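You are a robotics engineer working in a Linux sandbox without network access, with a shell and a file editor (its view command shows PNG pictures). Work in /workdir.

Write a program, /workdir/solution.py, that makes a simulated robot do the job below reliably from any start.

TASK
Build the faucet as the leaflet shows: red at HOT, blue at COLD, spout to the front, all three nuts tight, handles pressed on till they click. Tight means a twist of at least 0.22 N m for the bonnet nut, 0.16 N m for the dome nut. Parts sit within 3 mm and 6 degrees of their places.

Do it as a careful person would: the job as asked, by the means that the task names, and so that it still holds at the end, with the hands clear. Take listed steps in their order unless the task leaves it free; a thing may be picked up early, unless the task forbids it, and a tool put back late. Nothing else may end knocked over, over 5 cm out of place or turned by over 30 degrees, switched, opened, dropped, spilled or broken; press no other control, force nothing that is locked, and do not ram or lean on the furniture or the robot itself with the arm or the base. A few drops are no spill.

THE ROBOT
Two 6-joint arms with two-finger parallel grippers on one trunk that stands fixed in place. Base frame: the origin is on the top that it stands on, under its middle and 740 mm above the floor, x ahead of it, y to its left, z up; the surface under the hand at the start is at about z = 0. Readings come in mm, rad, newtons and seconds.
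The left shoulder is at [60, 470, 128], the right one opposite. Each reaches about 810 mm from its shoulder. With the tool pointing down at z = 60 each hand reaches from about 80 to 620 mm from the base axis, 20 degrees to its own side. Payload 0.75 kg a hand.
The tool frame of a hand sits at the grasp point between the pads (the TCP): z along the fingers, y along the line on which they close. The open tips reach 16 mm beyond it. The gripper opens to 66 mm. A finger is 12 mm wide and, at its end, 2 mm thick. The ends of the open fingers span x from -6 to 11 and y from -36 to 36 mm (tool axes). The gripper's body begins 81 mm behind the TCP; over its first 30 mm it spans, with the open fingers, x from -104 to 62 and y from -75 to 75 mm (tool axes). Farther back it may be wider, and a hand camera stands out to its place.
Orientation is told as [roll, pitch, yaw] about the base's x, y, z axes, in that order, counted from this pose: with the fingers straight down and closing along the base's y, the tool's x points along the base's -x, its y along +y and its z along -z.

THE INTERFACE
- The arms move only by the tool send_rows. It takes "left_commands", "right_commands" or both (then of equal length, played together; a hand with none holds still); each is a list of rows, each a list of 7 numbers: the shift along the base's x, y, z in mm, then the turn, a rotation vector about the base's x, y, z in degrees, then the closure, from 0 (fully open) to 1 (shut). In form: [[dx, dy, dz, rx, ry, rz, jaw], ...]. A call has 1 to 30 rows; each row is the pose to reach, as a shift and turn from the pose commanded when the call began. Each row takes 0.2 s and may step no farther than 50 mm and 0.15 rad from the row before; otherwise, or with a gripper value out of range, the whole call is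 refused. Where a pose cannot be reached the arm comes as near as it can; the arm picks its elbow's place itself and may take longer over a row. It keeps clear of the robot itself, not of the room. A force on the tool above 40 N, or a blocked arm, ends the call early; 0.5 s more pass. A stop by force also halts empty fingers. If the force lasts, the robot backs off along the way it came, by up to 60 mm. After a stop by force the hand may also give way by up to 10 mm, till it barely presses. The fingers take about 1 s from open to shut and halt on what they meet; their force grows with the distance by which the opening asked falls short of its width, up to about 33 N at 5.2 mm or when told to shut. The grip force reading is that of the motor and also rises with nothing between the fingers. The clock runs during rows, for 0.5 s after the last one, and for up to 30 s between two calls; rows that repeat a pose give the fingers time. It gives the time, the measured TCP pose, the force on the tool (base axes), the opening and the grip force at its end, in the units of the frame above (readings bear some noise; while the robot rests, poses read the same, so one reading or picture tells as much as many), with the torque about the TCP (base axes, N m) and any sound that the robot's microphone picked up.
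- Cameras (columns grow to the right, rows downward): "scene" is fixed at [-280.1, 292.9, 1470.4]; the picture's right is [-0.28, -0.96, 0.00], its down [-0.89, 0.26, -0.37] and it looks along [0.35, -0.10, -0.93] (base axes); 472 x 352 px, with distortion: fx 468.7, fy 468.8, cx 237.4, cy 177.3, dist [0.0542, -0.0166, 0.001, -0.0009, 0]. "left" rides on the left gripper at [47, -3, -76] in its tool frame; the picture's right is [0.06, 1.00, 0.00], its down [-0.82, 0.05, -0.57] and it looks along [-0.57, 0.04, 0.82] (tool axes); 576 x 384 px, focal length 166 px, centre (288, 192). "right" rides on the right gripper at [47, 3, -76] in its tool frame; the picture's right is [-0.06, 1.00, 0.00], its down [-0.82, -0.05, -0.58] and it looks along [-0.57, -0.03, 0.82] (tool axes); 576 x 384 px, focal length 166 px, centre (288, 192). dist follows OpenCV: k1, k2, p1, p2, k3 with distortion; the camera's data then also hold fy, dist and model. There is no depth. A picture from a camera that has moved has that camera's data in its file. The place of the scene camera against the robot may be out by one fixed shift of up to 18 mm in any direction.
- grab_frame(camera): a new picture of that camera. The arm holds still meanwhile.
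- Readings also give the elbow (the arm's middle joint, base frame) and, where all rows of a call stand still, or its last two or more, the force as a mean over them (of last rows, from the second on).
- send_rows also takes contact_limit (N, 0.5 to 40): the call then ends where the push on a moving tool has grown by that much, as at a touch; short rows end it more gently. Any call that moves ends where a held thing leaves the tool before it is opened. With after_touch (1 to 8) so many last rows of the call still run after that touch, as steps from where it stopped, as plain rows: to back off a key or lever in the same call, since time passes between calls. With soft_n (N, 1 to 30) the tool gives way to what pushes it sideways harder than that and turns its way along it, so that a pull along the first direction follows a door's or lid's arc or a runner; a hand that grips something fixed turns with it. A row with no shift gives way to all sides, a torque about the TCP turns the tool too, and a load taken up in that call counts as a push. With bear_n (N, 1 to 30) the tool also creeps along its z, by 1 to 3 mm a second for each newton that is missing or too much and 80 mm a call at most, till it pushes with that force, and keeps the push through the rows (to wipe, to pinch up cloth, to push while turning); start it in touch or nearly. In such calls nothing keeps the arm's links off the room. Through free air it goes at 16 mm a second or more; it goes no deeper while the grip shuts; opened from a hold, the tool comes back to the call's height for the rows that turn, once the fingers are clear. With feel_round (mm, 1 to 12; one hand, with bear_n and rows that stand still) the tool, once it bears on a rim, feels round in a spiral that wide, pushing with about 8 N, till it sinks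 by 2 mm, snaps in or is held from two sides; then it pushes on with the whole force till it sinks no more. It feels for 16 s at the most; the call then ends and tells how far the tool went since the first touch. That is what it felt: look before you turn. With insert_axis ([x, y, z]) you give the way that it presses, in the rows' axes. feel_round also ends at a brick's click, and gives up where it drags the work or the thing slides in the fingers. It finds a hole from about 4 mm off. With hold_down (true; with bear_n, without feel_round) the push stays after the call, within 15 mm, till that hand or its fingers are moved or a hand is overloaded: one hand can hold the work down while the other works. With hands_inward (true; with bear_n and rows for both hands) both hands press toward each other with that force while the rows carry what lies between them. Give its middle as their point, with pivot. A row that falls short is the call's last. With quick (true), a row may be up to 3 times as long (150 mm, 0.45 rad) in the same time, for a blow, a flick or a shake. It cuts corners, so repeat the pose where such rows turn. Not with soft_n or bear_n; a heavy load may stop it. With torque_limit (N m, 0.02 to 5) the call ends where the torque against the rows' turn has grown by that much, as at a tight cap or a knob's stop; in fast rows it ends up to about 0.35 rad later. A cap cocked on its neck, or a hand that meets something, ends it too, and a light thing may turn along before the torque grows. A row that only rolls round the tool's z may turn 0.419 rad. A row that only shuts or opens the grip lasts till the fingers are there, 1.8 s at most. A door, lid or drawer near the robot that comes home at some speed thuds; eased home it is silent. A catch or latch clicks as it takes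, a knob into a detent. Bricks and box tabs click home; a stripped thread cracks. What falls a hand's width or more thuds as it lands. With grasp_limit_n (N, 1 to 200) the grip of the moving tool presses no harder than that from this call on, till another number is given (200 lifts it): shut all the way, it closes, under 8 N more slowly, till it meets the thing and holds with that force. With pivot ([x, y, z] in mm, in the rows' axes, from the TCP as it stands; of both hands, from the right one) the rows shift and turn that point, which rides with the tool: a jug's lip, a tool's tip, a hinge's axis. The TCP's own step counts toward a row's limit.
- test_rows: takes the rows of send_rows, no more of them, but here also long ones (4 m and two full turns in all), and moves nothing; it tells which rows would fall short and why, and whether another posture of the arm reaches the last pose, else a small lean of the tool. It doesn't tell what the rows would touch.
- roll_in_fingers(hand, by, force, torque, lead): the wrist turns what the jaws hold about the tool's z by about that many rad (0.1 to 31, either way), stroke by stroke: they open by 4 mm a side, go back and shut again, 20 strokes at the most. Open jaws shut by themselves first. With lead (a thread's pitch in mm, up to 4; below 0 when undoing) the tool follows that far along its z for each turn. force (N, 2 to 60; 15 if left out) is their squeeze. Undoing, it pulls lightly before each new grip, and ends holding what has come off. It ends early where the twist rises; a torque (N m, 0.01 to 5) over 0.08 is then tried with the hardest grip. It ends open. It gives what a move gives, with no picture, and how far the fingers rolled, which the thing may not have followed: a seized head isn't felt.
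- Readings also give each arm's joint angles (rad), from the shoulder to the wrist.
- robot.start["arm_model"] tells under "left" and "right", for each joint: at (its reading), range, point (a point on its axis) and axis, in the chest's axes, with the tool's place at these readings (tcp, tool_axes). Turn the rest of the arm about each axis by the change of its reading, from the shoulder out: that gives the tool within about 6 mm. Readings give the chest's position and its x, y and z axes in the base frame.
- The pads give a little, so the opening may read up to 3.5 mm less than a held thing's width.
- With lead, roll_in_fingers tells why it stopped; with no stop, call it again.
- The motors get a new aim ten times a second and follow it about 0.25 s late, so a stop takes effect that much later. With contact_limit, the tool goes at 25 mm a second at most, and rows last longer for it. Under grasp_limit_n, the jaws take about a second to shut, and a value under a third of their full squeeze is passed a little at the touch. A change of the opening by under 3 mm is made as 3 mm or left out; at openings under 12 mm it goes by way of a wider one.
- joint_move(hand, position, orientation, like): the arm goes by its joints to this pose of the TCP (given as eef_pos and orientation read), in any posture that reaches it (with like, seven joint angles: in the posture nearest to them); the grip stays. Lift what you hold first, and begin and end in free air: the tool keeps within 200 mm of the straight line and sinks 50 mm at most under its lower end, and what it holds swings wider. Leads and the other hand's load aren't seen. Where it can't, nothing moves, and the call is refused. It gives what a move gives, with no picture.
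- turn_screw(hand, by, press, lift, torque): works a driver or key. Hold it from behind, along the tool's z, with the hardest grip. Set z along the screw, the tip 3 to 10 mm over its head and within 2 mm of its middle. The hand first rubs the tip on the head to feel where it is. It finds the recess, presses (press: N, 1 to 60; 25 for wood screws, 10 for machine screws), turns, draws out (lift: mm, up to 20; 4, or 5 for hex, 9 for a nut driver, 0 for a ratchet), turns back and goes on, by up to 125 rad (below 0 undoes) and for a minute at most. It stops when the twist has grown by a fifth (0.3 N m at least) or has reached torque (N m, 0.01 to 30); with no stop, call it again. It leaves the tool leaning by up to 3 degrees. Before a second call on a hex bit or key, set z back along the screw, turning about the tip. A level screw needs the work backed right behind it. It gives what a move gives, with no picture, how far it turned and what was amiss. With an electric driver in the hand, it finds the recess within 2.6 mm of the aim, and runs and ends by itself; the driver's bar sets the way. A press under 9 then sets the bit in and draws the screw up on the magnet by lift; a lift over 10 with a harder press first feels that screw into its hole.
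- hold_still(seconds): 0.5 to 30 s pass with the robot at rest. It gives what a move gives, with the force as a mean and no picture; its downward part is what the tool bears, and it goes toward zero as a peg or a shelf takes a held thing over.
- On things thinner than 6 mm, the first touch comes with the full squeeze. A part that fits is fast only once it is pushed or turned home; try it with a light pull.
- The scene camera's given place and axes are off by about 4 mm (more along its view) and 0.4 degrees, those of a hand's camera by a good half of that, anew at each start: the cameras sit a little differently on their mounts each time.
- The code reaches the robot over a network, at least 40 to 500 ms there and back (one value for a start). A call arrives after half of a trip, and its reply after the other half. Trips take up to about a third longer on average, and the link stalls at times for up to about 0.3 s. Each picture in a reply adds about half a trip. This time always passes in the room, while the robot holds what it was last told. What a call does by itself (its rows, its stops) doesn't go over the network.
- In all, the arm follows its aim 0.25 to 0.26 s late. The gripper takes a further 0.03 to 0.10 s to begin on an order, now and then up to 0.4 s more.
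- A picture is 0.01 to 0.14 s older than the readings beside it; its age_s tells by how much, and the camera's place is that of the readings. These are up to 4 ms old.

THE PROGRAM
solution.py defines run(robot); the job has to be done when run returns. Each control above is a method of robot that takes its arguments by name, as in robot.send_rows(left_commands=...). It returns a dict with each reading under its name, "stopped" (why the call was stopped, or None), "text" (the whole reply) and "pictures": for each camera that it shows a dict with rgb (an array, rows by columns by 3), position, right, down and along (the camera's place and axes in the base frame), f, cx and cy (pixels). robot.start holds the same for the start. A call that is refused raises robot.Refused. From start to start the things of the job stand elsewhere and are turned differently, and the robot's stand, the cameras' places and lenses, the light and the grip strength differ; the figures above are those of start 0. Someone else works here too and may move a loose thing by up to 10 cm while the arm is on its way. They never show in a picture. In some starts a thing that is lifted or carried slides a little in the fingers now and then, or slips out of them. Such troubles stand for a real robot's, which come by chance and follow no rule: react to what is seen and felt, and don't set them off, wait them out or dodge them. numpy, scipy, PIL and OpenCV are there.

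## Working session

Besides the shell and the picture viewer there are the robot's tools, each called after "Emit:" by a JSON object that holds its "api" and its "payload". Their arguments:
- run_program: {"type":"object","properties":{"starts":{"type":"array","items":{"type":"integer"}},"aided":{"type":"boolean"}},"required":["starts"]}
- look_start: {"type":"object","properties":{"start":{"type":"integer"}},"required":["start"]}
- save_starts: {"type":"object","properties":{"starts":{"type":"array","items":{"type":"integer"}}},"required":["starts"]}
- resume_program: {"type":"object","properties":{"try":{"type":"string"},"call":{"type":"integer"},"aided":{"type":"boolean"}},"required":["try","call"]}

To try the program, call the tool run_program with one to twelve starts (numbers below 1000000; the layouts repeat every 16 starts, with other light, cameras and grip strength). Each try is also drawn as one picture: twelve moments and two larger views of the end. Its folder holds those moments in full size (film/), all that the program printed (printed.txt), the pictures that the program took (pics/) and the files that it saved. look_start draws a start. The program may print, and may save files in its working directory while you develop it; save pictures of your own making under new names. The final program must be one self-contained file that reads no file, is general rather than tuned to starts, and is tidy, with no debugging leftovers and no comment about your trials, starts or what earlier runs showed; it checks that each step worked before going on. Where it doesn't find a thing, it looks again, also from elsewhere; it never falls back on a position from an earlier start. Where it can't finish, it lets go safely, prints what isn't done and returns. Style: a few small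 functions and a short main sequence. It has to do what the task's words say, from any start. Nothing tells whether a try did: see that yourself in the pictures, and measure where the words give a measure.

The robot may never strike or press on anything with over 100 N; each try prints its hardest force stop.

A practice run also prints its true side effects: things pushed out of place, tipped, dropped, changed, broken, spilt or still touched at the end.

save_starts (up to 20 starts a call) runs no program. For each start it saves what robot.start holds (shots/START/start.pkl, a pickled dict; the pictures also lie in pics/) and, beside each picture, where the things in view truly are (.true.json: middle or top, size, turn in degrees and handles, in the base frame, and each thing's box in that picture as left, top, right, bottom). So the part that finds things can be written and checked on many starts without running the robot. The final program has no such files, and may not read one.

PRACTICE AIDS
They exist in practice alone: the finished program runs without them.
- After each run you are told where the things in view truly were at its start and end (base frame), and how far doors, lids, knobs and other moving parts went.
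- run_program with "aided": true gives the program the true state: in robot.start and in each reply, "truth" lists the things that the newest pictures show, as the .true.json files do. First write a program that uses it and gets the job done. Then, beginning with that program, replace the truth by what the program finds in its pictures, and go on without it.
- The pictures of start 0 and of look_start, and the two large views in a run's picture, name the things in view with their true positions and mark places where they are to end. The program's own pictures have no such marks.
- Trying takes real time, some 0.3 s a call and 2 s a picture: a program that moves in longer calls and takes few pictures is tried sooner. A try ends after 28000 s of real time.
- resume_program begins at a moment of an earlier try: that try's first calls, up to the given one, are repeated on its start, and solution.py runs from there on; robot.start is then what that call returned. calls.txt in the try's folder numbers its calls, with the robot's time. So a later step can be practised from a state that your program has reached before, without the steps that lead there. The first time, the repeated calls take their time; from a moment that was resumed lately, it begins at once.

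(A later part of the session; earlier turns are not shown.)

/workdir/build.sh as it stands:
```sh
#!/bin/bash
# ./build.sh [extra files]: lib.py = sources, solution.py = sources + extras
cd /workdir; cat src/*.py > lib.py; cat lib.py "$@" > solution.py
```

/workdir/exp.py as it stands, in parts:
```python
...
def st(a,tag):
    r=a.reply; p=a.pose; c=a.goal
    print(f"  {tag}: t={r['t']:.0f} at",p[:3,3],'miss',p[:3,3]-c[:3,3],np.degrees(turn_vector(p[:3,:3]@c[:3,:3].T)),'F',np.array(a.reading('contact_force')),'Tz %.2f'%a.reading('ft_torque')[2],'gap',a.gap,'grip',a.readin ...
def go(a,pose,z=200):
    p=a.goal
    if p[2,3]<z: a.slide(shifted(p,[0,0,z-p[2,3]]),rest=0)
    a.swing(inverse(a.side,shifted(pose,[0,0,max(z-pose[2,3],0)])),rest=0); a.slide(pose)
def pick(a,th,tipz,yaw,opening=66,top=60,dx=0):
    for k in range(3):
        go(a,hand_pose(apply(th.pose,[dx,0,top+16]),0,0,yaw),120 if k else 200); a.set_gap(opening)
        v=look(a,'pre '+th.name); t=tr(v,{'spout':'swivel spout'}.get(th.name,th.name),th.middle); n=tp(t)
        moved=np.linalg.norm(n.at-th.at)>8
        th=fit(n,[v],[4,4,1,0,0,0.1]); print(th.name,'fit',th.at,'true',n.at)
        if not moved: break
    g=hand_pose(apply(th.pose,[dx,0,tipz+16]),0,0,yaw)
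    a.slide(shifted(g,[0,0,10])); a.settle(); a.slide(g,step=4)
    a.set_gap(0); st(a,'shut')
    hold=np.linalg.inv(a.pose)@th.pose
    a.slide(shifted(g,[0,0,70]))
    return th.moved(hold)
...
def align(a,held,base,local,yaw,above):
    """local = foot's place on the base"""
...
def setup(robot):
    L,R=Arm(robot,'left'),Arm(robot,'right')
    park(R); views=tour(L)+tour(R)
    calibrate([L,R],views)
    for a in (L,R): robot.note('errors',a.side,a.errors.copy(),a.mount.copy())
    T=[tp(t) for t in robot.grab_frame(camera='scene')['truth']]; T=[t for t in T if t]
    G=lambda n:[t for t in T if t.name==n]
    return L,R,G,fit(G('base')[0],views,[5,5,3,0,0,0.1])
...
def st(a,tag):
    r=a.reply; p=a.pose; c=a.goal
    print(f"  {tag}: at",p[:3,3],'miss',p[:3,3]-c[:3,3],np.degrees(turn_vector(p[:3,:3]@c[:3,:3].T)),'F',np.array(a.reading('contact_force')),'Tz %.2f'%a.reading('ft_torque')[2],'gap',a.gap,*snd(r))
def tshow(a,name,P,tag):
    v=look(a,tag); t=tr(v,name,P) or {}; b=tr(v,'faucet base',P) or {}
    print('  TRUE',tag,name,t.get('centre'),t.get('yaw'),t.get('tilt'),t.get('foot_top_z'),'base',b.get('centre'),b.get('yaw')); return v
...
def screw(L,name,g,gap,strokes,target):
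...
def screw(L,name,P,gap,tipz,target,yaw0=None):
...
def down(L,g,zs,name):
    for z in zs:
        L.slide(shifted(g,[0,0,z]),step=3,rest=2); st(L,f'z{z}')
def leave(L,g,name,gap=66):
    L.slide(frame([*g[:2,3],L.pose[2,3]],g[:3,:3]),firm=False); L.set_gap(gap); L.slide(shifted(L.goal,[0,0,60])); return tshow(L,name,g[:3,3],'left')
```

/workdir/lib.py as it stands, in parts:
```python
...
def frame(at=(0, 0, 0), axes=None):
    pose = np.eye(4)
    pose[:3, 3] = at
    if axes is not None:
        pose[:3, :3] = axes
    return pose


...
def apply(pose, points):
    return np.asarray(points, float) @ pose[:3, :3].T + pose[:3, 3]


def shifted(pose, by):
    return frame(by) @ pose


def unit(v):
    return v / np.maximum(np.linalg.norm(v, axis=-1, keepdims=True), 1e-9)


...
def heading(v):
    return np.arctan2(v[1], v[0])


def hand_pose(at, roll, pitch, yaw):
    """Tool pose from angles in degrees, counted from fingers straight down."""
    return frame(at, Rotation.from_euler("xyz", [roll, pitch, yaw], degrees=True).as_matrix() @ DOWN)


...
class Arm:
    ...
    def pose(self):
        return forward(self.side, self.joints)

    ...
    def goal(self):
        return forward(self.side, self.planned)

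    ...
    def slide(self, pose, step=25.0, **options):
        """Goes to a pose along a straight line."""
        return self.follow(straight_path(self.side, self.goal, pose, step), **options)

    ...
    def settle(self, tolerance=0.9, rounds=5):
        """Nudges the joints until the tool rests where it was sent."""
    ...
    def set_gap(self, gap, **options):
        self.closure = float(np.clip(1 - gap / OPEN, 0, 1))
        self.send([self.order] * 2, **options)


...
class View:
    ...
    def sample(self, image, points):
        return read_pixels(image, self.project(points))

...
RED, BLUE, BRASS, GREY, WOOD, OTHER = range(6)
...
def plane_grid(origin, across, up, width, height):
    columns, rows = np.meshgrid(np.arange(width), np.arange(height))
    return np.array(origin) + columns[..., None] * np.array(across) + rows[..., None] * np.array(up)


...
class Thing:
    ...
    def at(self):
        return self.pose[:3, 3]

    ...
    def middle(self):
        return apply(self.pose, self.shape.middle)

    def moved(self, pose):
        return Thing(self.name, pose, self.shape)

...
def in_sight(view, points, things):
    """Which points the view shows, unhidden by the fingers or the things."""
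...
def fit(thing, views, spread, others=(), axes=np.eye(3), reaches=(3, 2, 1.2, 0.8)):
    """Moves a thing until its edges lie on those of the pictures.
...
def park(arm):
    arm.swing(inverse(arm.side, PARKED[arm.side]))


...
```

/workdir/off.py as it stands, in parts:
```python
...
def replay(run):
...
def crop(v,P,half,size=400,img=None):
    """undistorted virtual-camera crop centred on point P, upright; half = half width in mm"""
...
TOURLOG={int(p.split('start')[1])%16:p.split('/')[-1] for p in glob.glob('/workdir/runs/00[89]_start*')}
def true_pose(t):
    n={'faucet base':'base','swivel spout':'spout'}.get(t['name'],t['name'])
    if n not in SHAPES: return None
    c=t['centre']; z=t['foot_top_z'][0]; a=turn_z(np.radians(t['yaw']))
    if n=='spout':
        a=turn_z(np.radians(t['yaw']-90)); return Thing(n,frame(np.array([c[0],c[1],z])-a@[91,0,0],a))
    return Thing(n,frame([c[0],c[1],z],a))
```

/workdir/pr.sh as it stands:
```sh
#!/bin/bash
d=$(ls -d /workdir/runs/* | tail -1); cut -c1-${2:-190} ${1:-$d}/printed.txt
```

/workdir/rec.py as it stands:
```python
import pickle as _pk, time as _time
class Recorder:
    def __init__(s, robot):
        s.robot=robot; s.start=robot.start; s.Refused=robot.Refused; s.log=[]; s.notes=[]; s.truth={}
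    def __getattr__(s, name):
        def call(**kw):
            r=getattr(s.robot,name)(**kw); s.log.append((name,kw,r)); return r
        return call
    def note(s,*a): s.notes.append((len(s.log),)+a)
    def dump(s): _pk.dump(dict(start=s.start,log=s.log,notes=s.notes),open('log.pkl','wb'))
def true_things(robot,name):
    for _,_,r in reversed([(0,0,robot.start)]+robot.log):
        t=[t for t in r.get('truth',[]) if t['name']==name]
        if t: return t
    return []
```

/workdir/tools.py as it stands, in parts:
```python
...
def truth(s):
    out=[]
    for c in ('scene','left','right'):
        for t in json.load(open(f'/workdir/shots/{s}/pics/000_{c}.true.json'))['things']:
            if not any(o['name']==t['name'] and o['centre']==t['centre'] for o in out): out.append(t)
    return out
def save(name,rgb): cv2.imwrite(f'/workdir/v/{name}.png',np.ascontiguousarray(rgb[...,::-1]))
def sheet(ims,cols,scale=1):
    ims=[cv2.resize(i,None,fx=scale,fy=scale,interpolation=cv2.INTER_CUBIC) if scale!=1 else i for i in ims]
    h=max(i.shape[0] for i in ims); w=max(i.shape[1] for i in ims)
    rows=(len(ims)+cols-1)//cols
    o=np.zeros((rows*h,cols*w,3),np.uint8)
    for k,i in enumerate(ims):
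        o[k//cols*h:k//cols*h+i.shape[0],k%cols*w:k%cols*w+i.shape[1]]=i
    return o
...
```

Emit:
{"api": "run_program", "payload": {"starts": [5], "aided": true}}

```text
start 5: the program ran to its end; ended at 574 s after 389 calls; force stops 0; side effects: none; picture: runs/015_start5/film.png
truly, at the start (base frame, mm): faucet base middle [356.0, 152.0, 63.0], turned -91.0 degrees; hot cartridge middle [184.0, 266.0, 24.0], turned 94.0 degrees; bell cover middle [173.0, 156.0, 14.0], turned 169.0 degrees; cold cartridge middle [244.0, 155.0, 24.0], turned 130.0 degrees; bell cover middle [244.0, 30.0, 14.0], turned 87.0 degrees; bearing ring middle [261.0, 405.0, 22.0], turned -80.0 degrees; swivel spout middle [346.0, 495.0, 57.0], turned -80.0 degrees; bonnet nut middle [159.0, -28.0, 8.0], turned 38.0 degrees; hot handle middle [444.0, -181.0, 13.0], turned -80.0 degrees; bonnet nut middle [257.0, -77.0, 8.0], turned -70.0 degrees; cold handle middle [338.0, -92.0, 13.0], turned -37.0 degrees; dome nut middle [539.0, -80.0, 11.0], turned -83.0 degrees; small-parts cup middle [389.0, -380.0, 50.0], turned -92.0 degrees; mesh lid middle [409.0, -473.0, 13.0], turned -87.0 degrees; slotted lid middle [409.0, -563.0, 13.0], turned -88.0 degrees; cutlery cup middle [249.0, -380.0, 50.0], turned -88.0 degrees
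truly, at the end (base frame, mm): faucet base middle [351.0, 166.0, 63.0], turned -89.0 degrees; hot cartridge middle [350.0, 268.0, 84.0], turned 101.0 degrees; bell cover middle [166.0, 154.0, 14.0], turned 173.0 degrees; cold cartridge middle [229.0, 129.0, 24.0], turned 80.0 degrees; bell cover middle [244.0, 30.0, 14.0], turned 87.0 degrees; bearing ring middle [352.0, 166.0, 68.0], turned -79.0 degrees; swivel spout middle [260.0, 165.0, 113.0], turned -89.0 degrees; bonnet nut middle [159.0, -28.0, 8.0], turned 38.0 degrees; hot handle middle [205.0, 159.0, 14.0], turned -37.0 degrees; bonnet nut middle [257.0, -77.0, 8.0], turned -70.0 degrees; cold handle middle [338.0, -92.0, 13.0], turned -37.0 degrees; dome nut middle [539.0, -80.0, 11.0], turned -83.0 degrees; small-parts cup middle [389.0, -380.0, 50.0], turned -92.0 degrees; faucet parts board middle [342.0, 453.0, 25.0], turned -80.0 degrees; faucet leaflet middle [618.0, 180.0, 133.0], turned -89.0 degrees; cutlery cup middle [249.0, -380.0, 50.0], turned -88.0 degrees
0] -90.0
  grip: at [358.2 152.2 136.7] miss [ 1.  -0.6  0.5] [-0.  -0.2  0.1] F [-1.7  2.2  1.1] Tz 0.01 gap 0.0
  stroke 5 total 18.4: at [356.9 150.7 135.2] miss [-0.4 -2.2 -1. ] [ 0.7  0.1 -0.1] F [ 4.3 -5.8 -0.5] Tz 0.03 gap 0.0
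  TRUE stroke dome nut [539.0, -80.0, 11.0] -83.0 0 [0.0, 22.0] base [352.0, 164.0, 63.0] -89.0
  grip: at [356.9 152.6 134.4] miss [-0.3 -0.2 -0.4] [ 0.2 -0.1 -0.1] F [-1.4  2.2  0.7] Tz 0.01 gap 0.0
  stroke 6 total 24.1: at [356.1 151.3 133.6] miss [-1.1 -1.5 -1.2] [0.5 0.  0.2] F [ 3.4 -3.3 -0.7] Tz -0.03 gap 0.0
  TRUE stroke dome nut [539.0, -80.0, 11.0] -83.0 0 [0.0, 22.0] base [352.0, 164.0, 63.0] -89.0
  TRUE end dome nut [539.0, -80.0, 11.0] -83.0 0 [0.0, 22.0] base [352.0, 164.0, 63.0] -89.0
hot handle fit [127.3  69.9   0.4] true [127.  69.   0.]
hot handle fit [127.7  69.9   0.3] true [127.  69.   0.]
  shut: at [126.6  70.   19.7] miss [-1.1  0.1 -0.6] [-0.   0.1 -0.2] F [-0.4  0.1  3.7] Tz -0.02 gap 27.4
  in hand [-1.1  0.4 21.6] [ 2.4 -0.3] was [-1.1 -0.1 19.4]
  in hand [-2.   0.6 22.8] [ 3.3 -0.6] was [-1.1  0.4 21.6]
  aligned: at [356.4 253.7 137.1] miss [0.6 0.3 0.1] [0.  0.2 0.2] F [-5.   3.  -1.6] Tz 0.01 gap 27.2
  z12: at [354.6 251.9 130.4] miss [-1.2 -1.4  0.4] [ 0.   0.2 -0.2] F [-0.4 -0.7  2.3] Tz 0.02 gap 27.2
  TRUE on hot handle [351.0, 250.0, 125.0] -46.0 4 [109.0, 141.0] base [351.0, 166.0, 63.0] -89.0
  z8: at [354.7 253.3 126.2] miss [-1.1 -0.   0.2] [0.  0.2 0.1] F [ 0.7 -0.3  2.1] Tz -0.02 gap 27.0
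  TRUE on hot handle [352.0, 251.0, 121.0] -46.0 4 [106.0, 137.0] base [351.0, 166.0, 63.0] -89.0
  z4: at [355.7 252.8 123.9] miss [-0.1 -0.5  1.9] [-0.1 -0.   0. ] F [ 1.2 -1.4  7.6] Tz -0.03 gap 27.0
  TRUE on hot handle [352.0, 251.0, 119.0] -45.0 4 [103.0, 135.0] base [351.0, 166.0, 63.0] -89.0
  z0: at [356.1 252.4 123.8] miss [ 0.3 -0.9  5.8] [-0.3 -0.3  0.2] F [ 0.9 -0.7 14.7] Tz 0.02 gap 27.0
  TRUE on hot handle [353.0, 250.0, 119.0] -45.0 4 [103.0, 134.0] base [351.0, 166.0, 63.0] -89.0
  z-4: at [356.5 252.1 123.9] miss [ 0.7 -1.3  9.9] [-0.5 -0.6  0.2] F [-0.7  1.6 21.2] Tz 0.00 gap 27.0
  TRUE on hot handle [353.0, 250.0, 119.0] -45.0 3 [104.0, 134.0] base [351.0, 166.0, 63.0] -89.0
  z-8: at [356.8 251.9 124. ] miss [ 1.  -1.5 14. ] [-0.7 -1.1  0.4] F [-2.6  1.8 27.3] Tz -0.02 gap 27.0
  TRUE on hot handle [354.0, 250.0, 119.0] -45.0 3 [104.0, 134.0] base [351.0, 166.0, 63.0] -89.0
  TRUE left hot handle [205.0, 159.0, 14.0] -37.0 176 [-2.0, 30.0] base [351.0, 166.0, 63.0] -89.0
```

```bash
cd /workdir; ./pr.sh | sed -n '/^spout fit/,/stroke 0/p' | sed 's/swivel spout//; s/\.0,/,/g; s/\.0\]/]/g' | cut -c1-150; cat > /tmp/a.py <<'E'
from off import *
D,arms,views=replay('015_start5')
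ims=[]
vs=[v for v in views if v.tag in('lifted','over spout','pressed','pre hot handle','over hot handle')]
print([v.tag for v in vs])
for v in vs[1:13]:
    ims.append(crop(v,apply(v.tool,[0,0,35]),75,400)[0])
save('a',sheet(ims,4))
E
./py /tmp/a.py
```

```text
spout fit [435.5 512.   11.6] true [435.6 510.8  12. ]
  shut: at [364.8 498.5  46. ] miss [ 0.2 -0.8  0.4] [ 0.1 -0.1 -0.2] F [0.4 0.5 4.6] Tz -0.05 gap 14.6
  TRUE lifted  [345, 494, 127] -79.0 0 [81, 173] base [356, 152, 63] -91.0
  TRUE lifted  [345, 492, 188] -79.0 0 [142, 233] base [356, 152, 63] -91.0
  spout: at [363.6 498.  176.6] miss [-1.  -1.2  1. ] [-0.2  0.3  0.1] F [ 1.4  0.2 -6.3] Tz 0.05 gap 14.6
  in hand [-74.9   0.1  35.5] [0.8 0.6] was [-71.9   1.3  34.6]
  in hand [-76.1  -0.1  36.1] [1.  0.9] was [-74.9   0.1  35.5]
  aligned: at [281.  154.5 167.1] miss [ 0.1  0.6 -0.5] [-0.1  0.  -0.4] F [ 1.2 -2.   0.3] Tz -0.03 gap 14.6
  z50: at [280.7 153.3 160. ] miss [-0.1 -0.6  1.4] [-0.2 -0.1 -0. ] F [ 0.   0.5 -0.5] Tz -0.03 gap 14.6
  TRUE spout down  [261, 151, 171] -91.0 1 [124, 217] base [356, 152, 63] -91.0
  z44: at [281.  153.  153.4] miss [ 0.1 -0.9  0.8] [-0.2  0.   0.5] F [ 0.8 -1.1  0.3] Tz -0.04 gap 14.6
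  TRUE spout down  [261, 151, 164] -90.0 1 [117, 211] base [356, 152, 63] -91.0
  z38: at [280.2 152.9 147.4] miss [-0.6 -1.   0.8] [-0.3 -0.   0. ] F [ 0.5 -1.1  1.4] Tz 0.02 gap 14.6
  TRUE spout down  [260, 151, 157] -90.0 1 [109, 205] base [356, 152, 63] -91.0
  z32: at [280.6 152.2 143.6] miss [-0.2 -1.7  2.9] [-0.2 -0.2  0.2] F [-0.9  0.2  1.3] Tz 0.04 gap 14.4
  TRUE spout down  [260, 150, 152] -91.0 4 [99, 205] base [356, 152, 63] -91.0
  z26: at [282.5 154.2 135.7] miss [1.7 0.3 1.1] [-0.1 -0.2  0.2] F [ 0.1 -0.8  0.9] Tz 0.00 gap 14.4
  TRUE spout down  [262, 152, 144] -91.0 5 [90, 198] base [356, 152, 63] -91.0
  z20: at [282.7 154.3 130.5] miss [1.8 0.4 1.9] [-0.1 -0.3  0.5] F [ 2.3 -0.8  0.8] Tz 0.07 gap 14.4
  TRUE spout down  [262, 152, 139] -90.0 5 [85, 193] base [356, 152, 63] -91.0
  z14: at [283.1 154.3 124.7] miss [2.3 0.4 2.1] [-0.1 -0.4  0.5] F [2.3 0.2 2. ] Tz 0.06 gap 14.4
  TRUE spout down  [262, 152, 133] -90.0 5 [78, 188] base [356, 152, 63] -91.0
  z8: at [282.7 154.1 122.5] miss [1.9 0.2 5.9] [-0.3 -0.5  0.6] F [ 0.9  1.  11.4] Tz 0.06 gap 14.4
  TRUE spout down  [262, 152, 130] -90.0 6 [73, 188] base [356, 152, 63] -91.0
  TRUE left  [262, 153, 131] -90.0 6 [75, 187] base [356, 152, 63] -91.0
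  z5: at [357.9 153.8 138.4] miss [1.6 0.7 2.7] [-0.3 -0.  -0. ] F [-0.4 -0.3  5. ] Tz 0.00 gap 27.5
  z0: at [357.3 152.8 132.1] miss [ 0.9 -0.3  1.4] [-0.2 -0.1  0.4] F [-0.4  1.1  2.8] Tz 0.00 gap 27.5
  z-4: at [357.3 152.9 129.2] miss [ 0.9 -0.2  2.5] [-0.2 -0.2  0.4] F [ 0.9 -0.1  8.3] Tz 0.02 gap 27.7
  z-8: at [357.7 153.2 128.8] miss [1.4 0.1 6.1] [-0.4 -0.1  0.1] F [ 1.  -0.9 11.6] Tz -0.03 gap 27.7
  z-12: at [357.9 153.  128.8] miss [ 1.6 -0.1 10.1] [-0.6 -0.3  0. ] F [-0.5  0.3 18.3] Tz -0.01 gap 28.3
  TRUE pressed  [265, 156, 115] -92.0 0 [68, 161] base [356, 152, 63] -91.0
  TRUE pressed  [264, 156, 113] -92.0 2 [64, 162] base [356, 152, 63] -91.0
hot cartridge fit [184.  266.7  -0. ] true [184. 266.   0.]
  shut: at [183.7 266.6  35.7] miss [-0.3 -0.1 -1.3] [-0.2 -0.1  0.6] F [ 1.9 -2.6  5. ] Tz -0.04 gap 14.6
  in hand [-0.2 -0.6 37. ] [-1.3  0.5] was [-0.3  0.2 35.7]
  in hand [-0.  -0.6 37.8] [-2.3  0.5] was [-0.2 -0.6 37. ]
  aligned: at [356.6 256.3 116.7] miss [ 0.9  0.9 -0.6] [0.1 0.3 0.4] F [-5.2  2.9 -1.1] Tz 0.04 gap 14.6
  z-2: at [355.7 255.2  98. ] miss [ 0.1 -0.3  0.7] [-0.1 -0.2 -0. ] F [ 0.8 -0.3  3.1] Tz 0.03 gap 14.6
  TRUE left hot cartridge [357, 254, 84] 94.0 0 [60, 109] base [356, 152, 63] -91.0
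dome nut fit [539.1 -78.1  -0.1] true [539. -80.   0.]
  shut: at [ 485.  -120.9   18.3] miss [-38.9 -30.3   1.3] [ 0.8 -0.7  0.8] F [-3.1 -2.5  2.3] Tz -0.02 gap 0.0
hot handle fit [ 445.8 -180.3    0.1] true [ 444. -181.    0.]
  shut: at [ 455.7 -178.6   17.1] miss [ 9.9  1.7 -3. ] [-0.4  0.2 -0. ] F [-2.  -2.1  6.1] Tz 0.02 gap 28.6
dome nut fit [539. -80.   0.] true [539. -80.   0.]
dome nut fit [541.4 -79.6  -0.2] true [539. -80.   0.]
  shut: at [435.6   4.7  16.3] miss [-20.5 -13.1  12.7] [-0.3 -0.4 -4.6] F [-8.7  8.5 24.2] Tz -0.01 gap 0.0
  in hand [-121.4   59.4   17.8] [-0.5  0.2] was [-121.4   59.4   17.8]
  in hand [-121.4   59.4   17.8] [-0.5  0.2] was [-121.4   59.4   17.8]
  aligned: at [236.2  93.  148. ] miss [ 0.4 -0.4  1.3] [-0.3 -0.2  0.1] F [ 3.8 -6.   0. ] Tz 0.00 gap 0.0
  z8: at [236.2  92.2 136. ] miss [ 0.5 -1.2 -2.7] [ 0.1 -0.1  0.1] F [ 0.3 -0.1  3. ] Tz 0.01 gap 0.0
  z5: at [236.2  92.5 137.6] miss [ 0.5 -0.9  1.9] [-0.5 -0.3  0.1] F [ 3.6 -7.5  0.7] Tz 0.01 gap 0.0
  z2: at [236.1  91.7 131.7] miss [ 0.4 -1.7 -1. ] [-0.1 -0.   0.1] F [ 0.6 -0.5  3.1] Tz -0.01 gap 0.0
  TRUE on dome nut [539, -80, 11] -83.0 0 [0, 22] base [356, 152, 63] -91.0
  grip: at [357.9 152.9 140.3] miss [0.7 0.1 1.1] [-0.  -0.2  0.3] F [ 5.9 -6.8  0.4] Tz -0.02 gap 15.1
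  stroke 0 total 0.6: at [352.9 145.9 140.5] miss [0. 0. 0.] [0. 0. 0.] F [-1.5  1.3 -0.3] Tz -0.03 gap 0.0 stopped in row 5 (left hand): the held thi
['lifted', 'lifted', 'over spout', 'over spout', 'pressed', 'pressed', 'pre hot handle', 'pre hot handle', 'pre hot handle', 'over hot handle', 'over hot handle']
```

View /workdir/v/a.png

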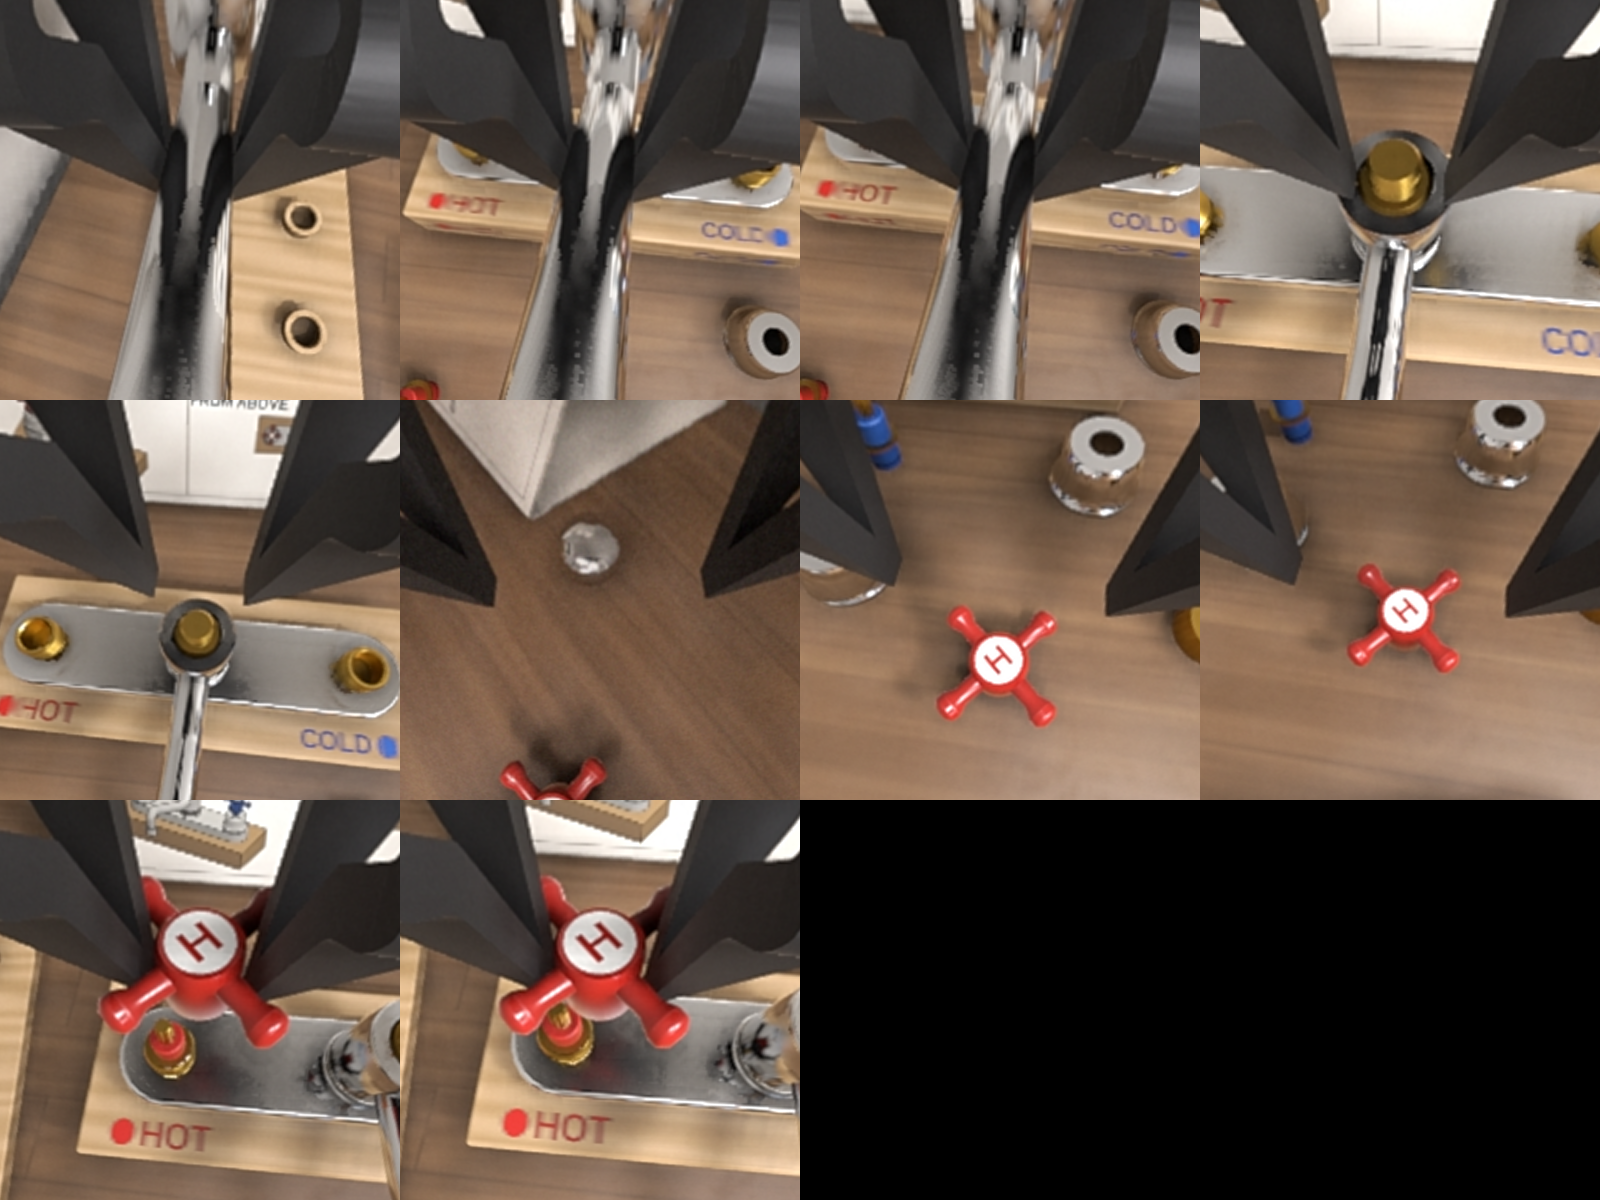

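```bash
cd /workdir
python - <<'E'
p='/workdir/exp.py'
s=open(p).read()
s=s.replace("top=60,dx=0)","top=60,dx=0,pitch=0)").replace("[dx,0,top+16]),0,0,yaw)","[dx,0,top+16]),0,pitch,yaw)").replace("[dx,0,tipz+16]),0,0,yaw)","[dx,0,tipz+16]),0,pitch,yaw)")
s=s.replace("a.set_gap(0); st(a,'shut')","a.set_gap(0); st(a,'shut'); assert a.gap>5")
open(p,'w').write(s)
E
cat > e1.py <<'E'
def main(robot):
    L,R,G,base=setup(robot); park(L)
    dome=G('dome nut')[0]; h=G('hot handle')[0]
    held=pick(R,dome.moved(shifted(dome.pose,[0,0,0])),0,39,pitch=-20,top=40); g=frame([200,-100,1])@frame(-(R.goal@held.pose)[:3,3])@R.goal; go(R,g,150); R.set_gap(66); R.slide(shifted(g,[0,0,100])); dome=dome.moved(frame([200,-100,0]))
    yaw=(np.degrees(heading(h.pose[:3,0]))+45)%90
    held=pick(R,h,6,yaw); g=hand_pose([150,60,held.at[2]+1],0,0,90); go(R,g,150); R.set_gap(50); R.slide(shifted(g,[0,0,100])); park(R)
    held=pick(L,G('bearing ring')[0],-3,0)
    held,base,g=align(L,held,base,[0,0,66],0,60); down(L,g,(3,),''); leave(L,g,'bearing ring')
    sp=G('spout')[0]; yaw=np.degrees(heading(sp.pose[:3,0])); yaw=(yaw+360)%360-180
    held=pick(L,sp,18,yaw,opening=45,top=75,dx=72)
    L.slide(shifted(L.goal,[0,0,60]))
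    held,base,g=align(L,held,base,[0,0,70],-1,56); down(L,g,(30,10),''); v=leave(L,g,'swivel spout',45)
    g=hand_pose(apply(base.pose,[0,0,70+43+16.5]),0,0,0); L.slide(shifted(L.goal,[0,0,60])); go(L,shifted(g,[0,0,25]),220); L.set_gap(28); L.settle(); down(L,g,(5,-5),'')
    L.slide(shifted(g,[0,0,60])); tshow(L,'swivel spout',g[:3,3],'pressed')
    name='hot cartridge'; x=-101.6
    held=pick(L,G(name)[0],21,0,50)
    held,base,g=align(L,held,base,[x,0,60],0,15); down(L,g,(-2,),name); leave(L,g,name,45)
    held=pick(L,dome,4,-60); held,base,g=align(L,held,base,[0,0,113],0,13); down(L,g,(8,5,2),''); tshow(L,'dome nut',g[:3,3],'on')
    screw(L,'dome nut',apply(base.pose,[0,0,118]),38,4,0.3); v=tshow(L,'swivel spout',g[:3,3],'after dome')
    held=pick(L,h.moved(frame([150,60,0])),6,0); held,base,g=align(L,held,base,[x,0,93],0,16)
    for z in (12,8,4,0,-4,-8,-12):
        down(L,g,(z,),''); tshow(L,'hot handle',g[:3,3],'on')
    leave(L,g,'hot handle')
E
./build.sh rec.py exp.py e1.py; ./py -c "import solution"
```

```text
(no output)
```

Emit:
{"api": "run_program", "payload": {"starts": [5], "aided": true}}

```text
start 5: the program ran to its end; ended at 528 s after 377 calls; force stops 0; side effects: none; picture: runs/016_start5/film.png
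truly, at the start (base frame, mm): faucet base middle [356.0, 152.0, 63.0], turned -91.0 degrees; hot cartridge middle [184.0, 266.0, 24.0], turned 94.0 degrees; bell cover middle [173.0, 156.0, 14.0], turned 169.0 degrees; cold cartridge middle [244.0, 155.0, 24.0], turned 130.0 degrees; bell cover middle [244.0, 30.0, 14.0], turned 87.0 degrees; bearing ring middle [261.0, 405.0, 22.0], turned -80.0 degrees; swivel spout middle [346.0, 495.0, 57.0], turned -80.0 degrees; bonnet nut middle [159.0, -28.0, 8.0], turned 38.0 degrees; hot handle middle [444.0, -181.0, 13.0], turned -80.0 degrees; bonnet nut middle [257.0, -77.0, 8.0], turned -70.0 degrees; cold handle middle [338.0, -92.0, 13.0], turned -37.0 degrees; dome nut middle [539.0, -80.0, 11.0], turned -83.0 degrees; small-parts cup middle [389.0, -380.0, 50.0], turned -92.0 degrees; mesh lid middle [409.0, -473.0, 13.0], turned -87.0 degrees; slotted lid middle [409.0, -563.0, 13.0], turned -88.0 degrees; cutlery cup middle [249.0, -380.0, 50.0], turned -88.0 degrees
truly, at the end (base frame, mm): faucet base middle [351.0, 164.0, 63.0], turned -89.0 degrees; hot cartridge middle [350.0, 266.0, 84.0], turned 92.0 degrees; bell cover middle [173.0, 156.0, 14.0], turned 169.0 degrees; cold cartridge middle [244.0, 155.0, 24.0], turned 130.0 degrees; bell cover middle [231.0, 35.0, 14.0], turned 87.0 degrees; bearing ring middle [352.0, 164.0, 68.0], turned -79.0 degrees; swivel spout middle [260.0, 163.0, 113.0], turned -90.0 degrees; bonnet nut middle [159.0, -28.0, 8.0], turned 38.0 degrees; hot handle middle [349.0, 222.0, 73.0], turned 45.0 degrees; bonnet nut middle [257.0, -77.0, 8.0], turned -70.0 degrees; cold handle middle [338.0, -92.0, 13.0], turned -37.0 degrees; dome nut middle [260.0, 6.0, 11.0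], turned -60.0 degrees; small-parts cup middle [389.0, -380.0, 50.0], turned -92.0 degrees; faucet parts board middle [342.0, 453.0, 25.0], turned -80.0 degrees; faucet leaflet middle [618.0, 180.0, 133.0], turned -89.0 degrees; cutlery cup middle [249.0, -380.0, 50.0], turned -88.0 degrees
0, 159.0, 63.0] -90.0
  grip: at [357.8 154.1 137.1] miss [ 0.9 -0.4  0.4] [-0.1  0.3  0.3] F [-0.5  0.6  1.2] Tz -0.05 gap 0.0
  stroke 6 total 13.0: at [358.  152.6 135.2] miss [ 1.2 -1.8 -1.6] [ 0.8 -0.1  0.1] F [ 4.9 -5.4  0.6] Tz 0.01 gap 0.0
  TRUE stroke dome nut [260.0, 6.0, 11.0] -60.0 180 [0.0, 22.0] base [352.0, 162.0, 63.0] -89.0
  TRUE end dome nut [260.0, 6.0, 11.0] -60.0 180 [0.0, 22.0] base [352.0, 162.0, 63.0] -89.0
  TRUE after dome swivel spout [260.0, 163.0, 113.0] -90.0 2 [63.0, 162.0] base [351.0, 164.0, 63.0] -89.0
hot handle fit [127.1  43.    0.6] true [126.  42.   0.]
hot handle fit [127.6  43.3   0.4] true [126.  42.   0.]
  shut: at [126.7  43.3  21.9] miss [-0.9  0.  -0.6] [-0.3  0.2  0.1] F [-1.   2.   2.5] Tz -0.01 gap 26.5
  in hand [-0.8  0.5 24.5] [1.4 0. ] was [-1.   0.1 21.4]
  in hand [-1.1  0.5 24.9] [1.6 0.2] was [-0.8  0.5 24.5]
  aligned: at [356.9 256.2 140. ] miss [0.5 1.8 1.2] [-0.  -0.2  0. ] F [ 6.5 -3.2 -0.5] Tz -0.01 gap 26.3
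  z12: at [355.6 255.  130.6] miss [-0.7  0.6 -1.3] [ 0.2  0.2 -0. ] F [ 0.7 -0.2  2.4] Tz -0.02 gap 26.3
  TRUE on hot handle [352.0, 252.0, 124.0] -46.0 2 [109.0, 138.0] base [351.0, 164.0, 63.0] -89.0
  z8: at [356.5 254.6 128.5] miss [0.2 0.3 0.6] [0.1 0.1 0. ] F [ 2.5 -2.2 11.7] Tz 0.01 gap 26.3
  TRUE on hot handle [353.0, 252.0, 121.0] -46.0 2 [107.0, 136.0] base [351.0, 164.0, 63.0] -89.0
  z4: at [356.6 254.6 128.5] miss [0.2 0.3 4.6] [-0.3 -0.4  0. ] F [ 2.3 -1.1 15.9] Tz 0.01 gap 26.3
  TRUE on hot handle [353.0, 252.0, 121.0] -46.0 2 [107.0, 136.0] base [351.0, 164.0, 63.0] -89.0
  z0: at [357.2 253.9 128.4] miss [ 0.8 -0.5  8.5] [-0.5 -0.8  0. ] F [ 0.3  0.3 19.5] Tz 0.00 gap 26.3
  TRUE on hot handle [354.0, 251.0, 121.0] -46.0 1 [108.0, 135.0] base [351.0, 164.0, 63.0] -89.0
  z-4: at [358.1 253.4 128.1] miss [ 1.7 -1.  12.2] [-0.8 -1.2  0. ] F [ 0.   1.2 24.6] Tz -0.01 gap 26.3
  TRUE on hot handle [354.0, 251.0, 121.0] -46.0 3 [107.0, 136.0] base [351.0, 164.0, 63.0] -89.0
  z-8: at [358.6 253.  127.6] miss [ 2.3 -1.4 15.7] [-1.  -1.6  0. ] F [-0.2  0.4 28.6] Tz -0.03 gap 26.3
  TRUE on hot handle [355.0, 250.0, 121.0] -46.0 5 [105.0, 137.0] base [351.0, 164.0, 63.0] -89.0
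  z-12: at [360.1 251.7 126.8] miss [ 3.7 -2.6 19. ] [-1.4 -2.1 -0. ] F [ 0.6 -0.2 34.4] Tz -0.03 gap 26.5
  TRUE on hot handle [356.0, 249.0, 121.0] -46.0 6 [105.0, 137.0] base [351.0, 164.0, 63.0] -89.0
  TRUE left hot handle [349.0, 222.0, 73.0] 45.0 180 [60.0, 86.0] base [351.0, 164.0, 63.0] -89.0
```

```bash
cd /workdir; ./pr.sh | sed -n '1,2p;/TRUE left hot cart/,/stroke 2/p' | sed 's/swivel spout//; s/\.0,/,/g; s/\.0\]/]/g' | cut -c1-150; cat > /tmp/a.py <<'E'
from off import *
D,arms,views=replay('016_start5')
ims=[]
vs=[v for v in views if v.tag in('pre dome nut','over dome nut','on','stroke')]
print([v.tag for v in vs])
for v in vs[:8]:
    ims.append(crop(v,apply(v.tool,[0,0,30]),50,400)[0])
save('a',sheet(ims,4))
E
./py /tmp/a.py
```

```text
dome nut fit [540.1 -77.2  -0.2] true [539. -80.   0.]
  shut: at [537.2 -77.6  19. ] miss [-2.9 -0.4  3.1] [ 0.1 -0.3  0.1] F [-4.5 -3.   7.7] Tz 0.01 gap 37.4
  TRUE left hot cartridge [357, 254, 84] 94.0 0 [60, 109] base [356, 152, 63] -91.0
dome nut fit [ 195.4 -102.5   -0.1] true [ 194. -101.    0.]
  shut: at [ 191.  -102.8   17.5] miss [-4.4 -0.4 -2.4] [-0.2  0.2 -0.5] F [-2.1  3.3  3.4] Tz -0.03 gap 37.3
  in hand [-2.5  3.8 17. ] [ 3.  -0.4] was [-1.8  4.  17.6]
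  in hand [-2.7  4.1 17.8] [ 5.  -0.9] was [-2.5  3.8 17. ]
  aligned: at [356.  150.9 147.4] miss [ 0.3  0.2 -0.2] [-0.1  0.2 -0. ] F [-5.8  6.  -3.1] Tz -0.02 gap 37.3
  z8: at [355.9 150.1 142.5] miss [ 0.1 -0.6  3. ] [-0.2 -0.2  0.3] F [ 1.2 -0.9  7.2] Tz 0.02 gap 37.3
  z5: at [355.8 150.  141.1] miss [ 0.  -0.7  4.6] [-0.2 -0.4  0.4] F [ 1.1  0.6 13.1] Tz -0.01 gap 37.3
  z2: at [356.3 149.5 140.2] miss [ 0.6 -1.2  6.7] [-0.4 -0.5  0.3] F [ 0.5 -0.2 15.5] Tz 0.06 gap 36.7
  TRUE on dome nut [352, 147, 137] -43.0 0 [126, 148] base [356, 152, 63] -91.0
  grip: at [358.1 153.5 138.8] miss [ 1.2 -0.9  0.3] [ 0.3  0.  -0.1] F [-2.9  4.2 -0.6] Tz 0.00 gap 15.1
  stroke 0 total 0.3: at [357.7 152.9 138.8] miss [0. 0. 0.] [0. 0. 0.] F [-1.   1.9  0.7] Tz -0.01 gap 14.9 stopped in row 3 (left hand): the torque 
  TRUE stroke dome nut [260, 6, 11] -60.0 180 [0, 22] base [356, 152, 63] -91.0
  lag 0.024 q -2.598: at [357.7 152.9 138.8] miss [-0.  0. -0.] [-0.   0.1  1.4] F [-1.2  0.5  0.3] Tz 0.16 gap 14.9
  lag 0.036 q -2.585: at [357.7 152.8 138.8] miss [-0.  -0.1 -0. ] [-0.1  0.1  2.2] F [-1.6  0.5 -2.4] Tz 0.21 gap 14.9
  lag 0.031 q -2.555: at [357.8 152.6 138.7] miss [ 0.1 -0.3 -0. ] [-0.3  0.2  2. ] F [-1.3  0.5 -0.6] Tz 0.20 gap 14.9
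  lag 0.031 q -2.529: at [357.7 152.4 138.7] miss [-0.  -0.5 -0. ] [-0.2  0.2  1.9] F [-2.1  1.5 -2. ] Tz 0.19 gap 14.8
  lag 0.022 q -2.495: at [357.7 152.2 138.8] miss [-0.  -0.7  0.1] [-0.3  0.2  1.4] F [-1.   0.1 -0.9] Tz 0.15 gap 14.9
  lag 0.031 q -2.480: at [357.7 152.  138.8] miss [-0.  -0.9  0.1] [-0.3  0.1  1.9] F [ 0.3 -1.1  0.2] Tz 0.14 gap 14.9
  lag 0.005 q -2.428: at [357.5 148.9 139. ] miss [-0.2 -4.   0.2] [-0.9 -0.1  0.3] F [ 0.1 -2.1 -1.5] Tz 0.01 gap 13.5
  lag 0.000 q -2.414: at [356. 146. 140.] miss [0. 0. 0.] [0. 0. 0.] F [-0.8  1.2 -0.6] Tz 0.00 gap 0.0 stopped in row 1 (left hand): the held thing l
  grip: at [357.8 154.5 139.1] miss [0.9 0.1 0.7] [ 0.2 -0.2  0.3] F [ 1.  -0.4  4.6] Tz 0.00 gap 15.1
  stroke 1 total 0.5: at [357.5 152.7 139.4] miss [0. 0. 0.] [0. 0. 0.] F [-1.4  1.  -1.3] Tz -0.08 gap 14.9 stopped in row 3 (left hand): the torque 
  TRUE stroke dome nut [260, 6, 11] -60.0 180 [0, 22] base [356, 153, 63] -91.0
  lag 0.017 q -2.573: at [357.6 152.9 139.4] miss [0.1 0.1 0. ] [-0.3  0.3  1.3] F [ 1.9 -3.1  1.2] Tz 0.16 gap 14.9
  lag 0.020 q -2.551: at [357.6 152.8 139.4] miss [0.1 0.  0. ] [-0.3  0.4  1.5] F [ 1.1 -0.9 -2.4] Tz 0.22 gap 14.9
  lag 0.020 q -2.526: at [357.4 152.6 139.4] miss [-0.1 -0.2  0. ] [-0.3  0.3  1.4] F [ 0.4 -0.8 -3.4] Tz 0.13 gap 14.8
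  lag 0.001 q -2.482: at [357.4 150.9 139.2] miss [-0.1 -1.8 -0.1] [-0.5  0.   0.1] F [ 1.7 -3.  -3.4] Tz -0.04 gap 14.0
  lag -0.004 q -2.452: at [357.3 150.5 139.3] miss [-0.2 -2.2 -0.1] [-0.6  0.1 -0.1] F [-1.6 -1.  -5.6] Tz -0.03 gap 13.9
  lag -0.000 q -2.431: at [357.3 150.4 139.4] miss [-0.2 -2.3  0. ] [-0.7  0.1  0.1] F [ 1.5 -3.3 -5.5] Tz 0.02 gap 13.7
  lag 0.001 q -2.407: at [357.1 150.2 139.4] miss [-0.3 -2.5  0. ] [-0.8  0.1  0.2] F [ 1.1 -3.  -3.5] Tz 0.00 gap 13.5
  lag -0.006 q -2.376: at [357.  150.  139.5] miss [-0.4 -2.7  0.1] [-0.8  0.2 -0.1] F [-1.3 -1.8 -5.8] Tz 0.03 gap 13.3
  grip: at [357.5 154.8 140.1] miss [0.6 0.4 1.7] [-0.  -0.1  0.1] F [ 2.3 -2.5  0.7] Tz -0.01 gap 15.1
  stroke 2 total 1.1: at [352.5 148.6 140.5] miss [0. 0. 0.] [0. 0. 0.] F [-1.6  1.7 -0.3] Tz -0.02 gap 0.0 stopped in row 5 (left hand): the held thi
['pre dome nut', 'pre dome nut', 'over dome nut', 'over dome nut', 'on', 'stroke', 'stroke', 'stroke', 'stroke', 'stroke', 'stroke', 'stroke', 'on', 'on', 'on', 'on', 'on', 'on', 'on']
```

View /workdir/v/a.png

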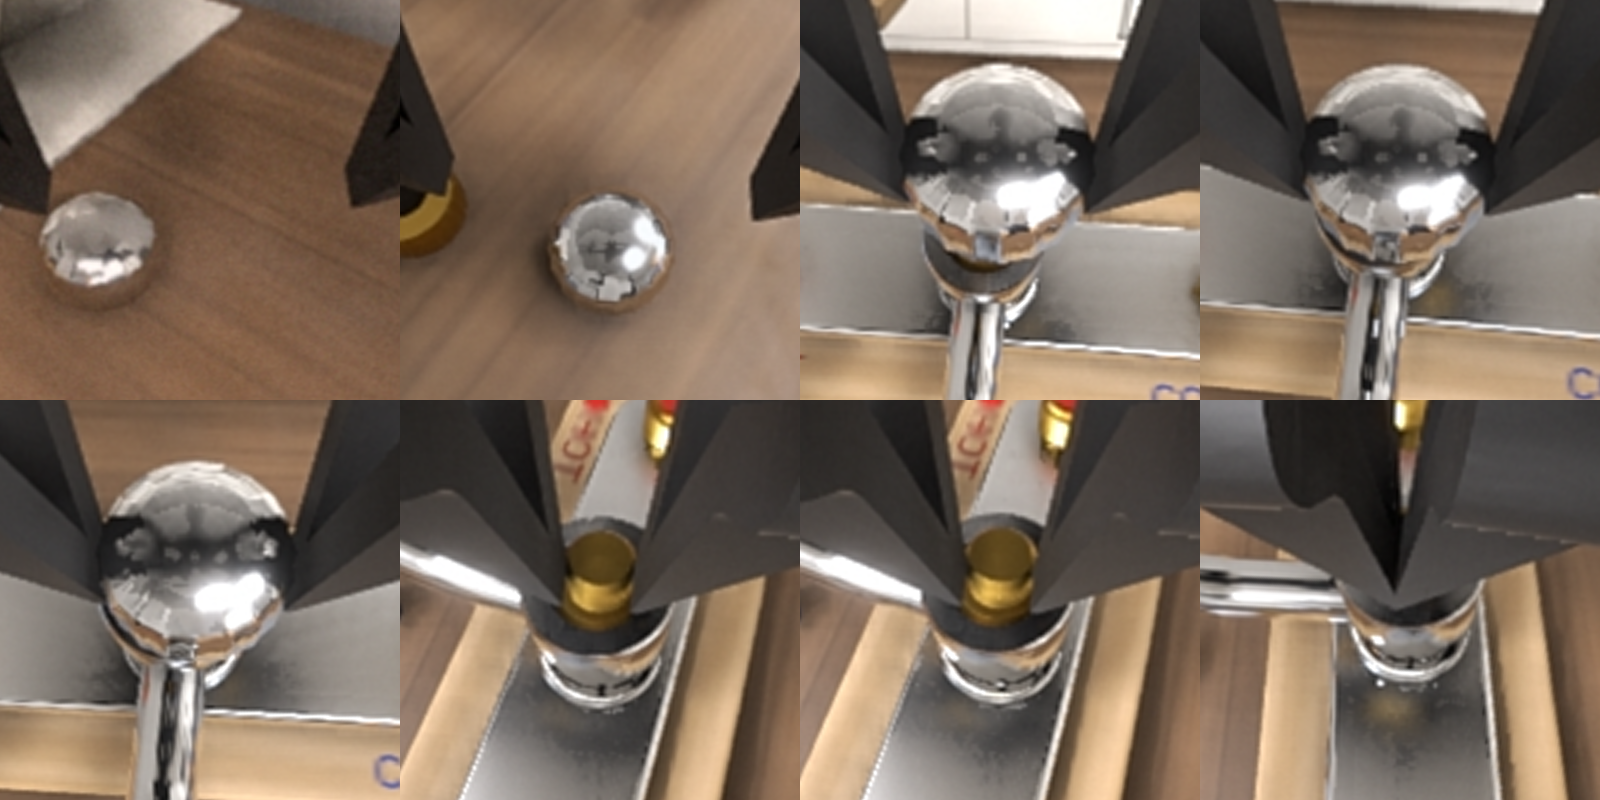

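```bash
cd /workdir
cat > /tmp/a.py <<'E'
from off import *
import matplotlib; matplotlib.use('Agg'); import matplotlib.pyplot as plt
rows=[]; rng=np.random.default_rng(0)
for s in range(16):
    D,arms,views=replay(TOURLOG[s])
    T=[(t,true_pose(t)) for t in truth(s)]; T=[p for t,p in T if p and t['tilt']<5]
    T=[fit(th,sorted([v for v in views if in_sight(v,th.middle[None]+[0,0,30],[])[0]],key=lambda v:np.linalg.norm(v.eye-th.middle))[:6],[5,5,3,0,0,0.1],[o for o in T if o is not th]) for th in T]
    G=plane_grid([80,330,0],[0,-8,0],[8,0,0],70,52).reshape(-1,3)
    refs=[]
    for v in views:
        ok=in_sight(v,G,T); c=v.sample(v.logs,G[ok]); ref=np.median(c,0) if ok.sum()>50 else None; refs.append(ref if ref is not None else [np.nan]*3)
        if ref is None: continue
        for x in c[rng.choice(len(c),60)]: rows.append((6,*(x-ref)))
        for th in T:
            if np.linalg.norm(th.middle-v.eye)>400: continue
            P=apply(th.pose,th.shape.points); N=th.shape.normals@th.pose[:3,:3].T
            ok=(N[:,2]>0.6)|np.isin(th.shape.paints,(RED,BLUE))&((N*unit(v.eye-P)).sum(1)>0.6); P=P[ok]; K=th.shape.paints[ok]; ok=in_sight(v,P,T); P=P[ok];K=K[ok]
            for k in set(K):
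                i=np.where(K==k)[0]; i=rng.choice(i,min(len(i),12))
                for x in v.sample(v.logs,P[i]): rows.append((k,*(x-ref)))
    refs=np.array(refs); f=lambda r:'%.2f±%.2f %.2f±%.2f %.2f±%.2f'%tuple(x for c in (r[:,0]-r[:,1],r[:,2]-r[:,1],r[:,1]) for x in (np.nanmedian(c),np.nanstd(c)))
    print(s,f(refs[:10]),'|',f(refs[10:]))
R=np.array(rows); np.save('/tmp/col.npy',R)
fig,ax=plt.subplots(1,3,figsize=(18,7))
for k,c in ((6,'saddlebrown'),(RED,'r'),(BLUE,'b'),(BRASS,'gold'),(GREY,'grey'),(WOOD,'g')):
    r=R[R[:,0]==k]; r=r[rng.choice(len(r),2500)]
    ax[0].plot(r[:,1]-r[:,2],r[:,3]-r[:,2],'.',c=c,ms=2); ax[1].plot(r[:,1]-r[:,2],r[:,2],'.',c=c,ms=2); ax[2].plot(r[:,3]-r[:,2],r[:,2],'.',c=c,ms=2)
for a in ax: a.grid()
plt.tight_layout(); plt.savefig('v/a.png',dpi=90)
E
./py /tmp/a.py
```

```text
Traceback (most recent call last):
  File "/tmp/a.py", line 2, in <module>
    import matplotlib; matplotlib.use('Agg'); import matplotlib.pyplot as plt
    ^^^^^^^^^^^^^^^^^
ModuleNotFoundError: No module named 'matplotlib'
```

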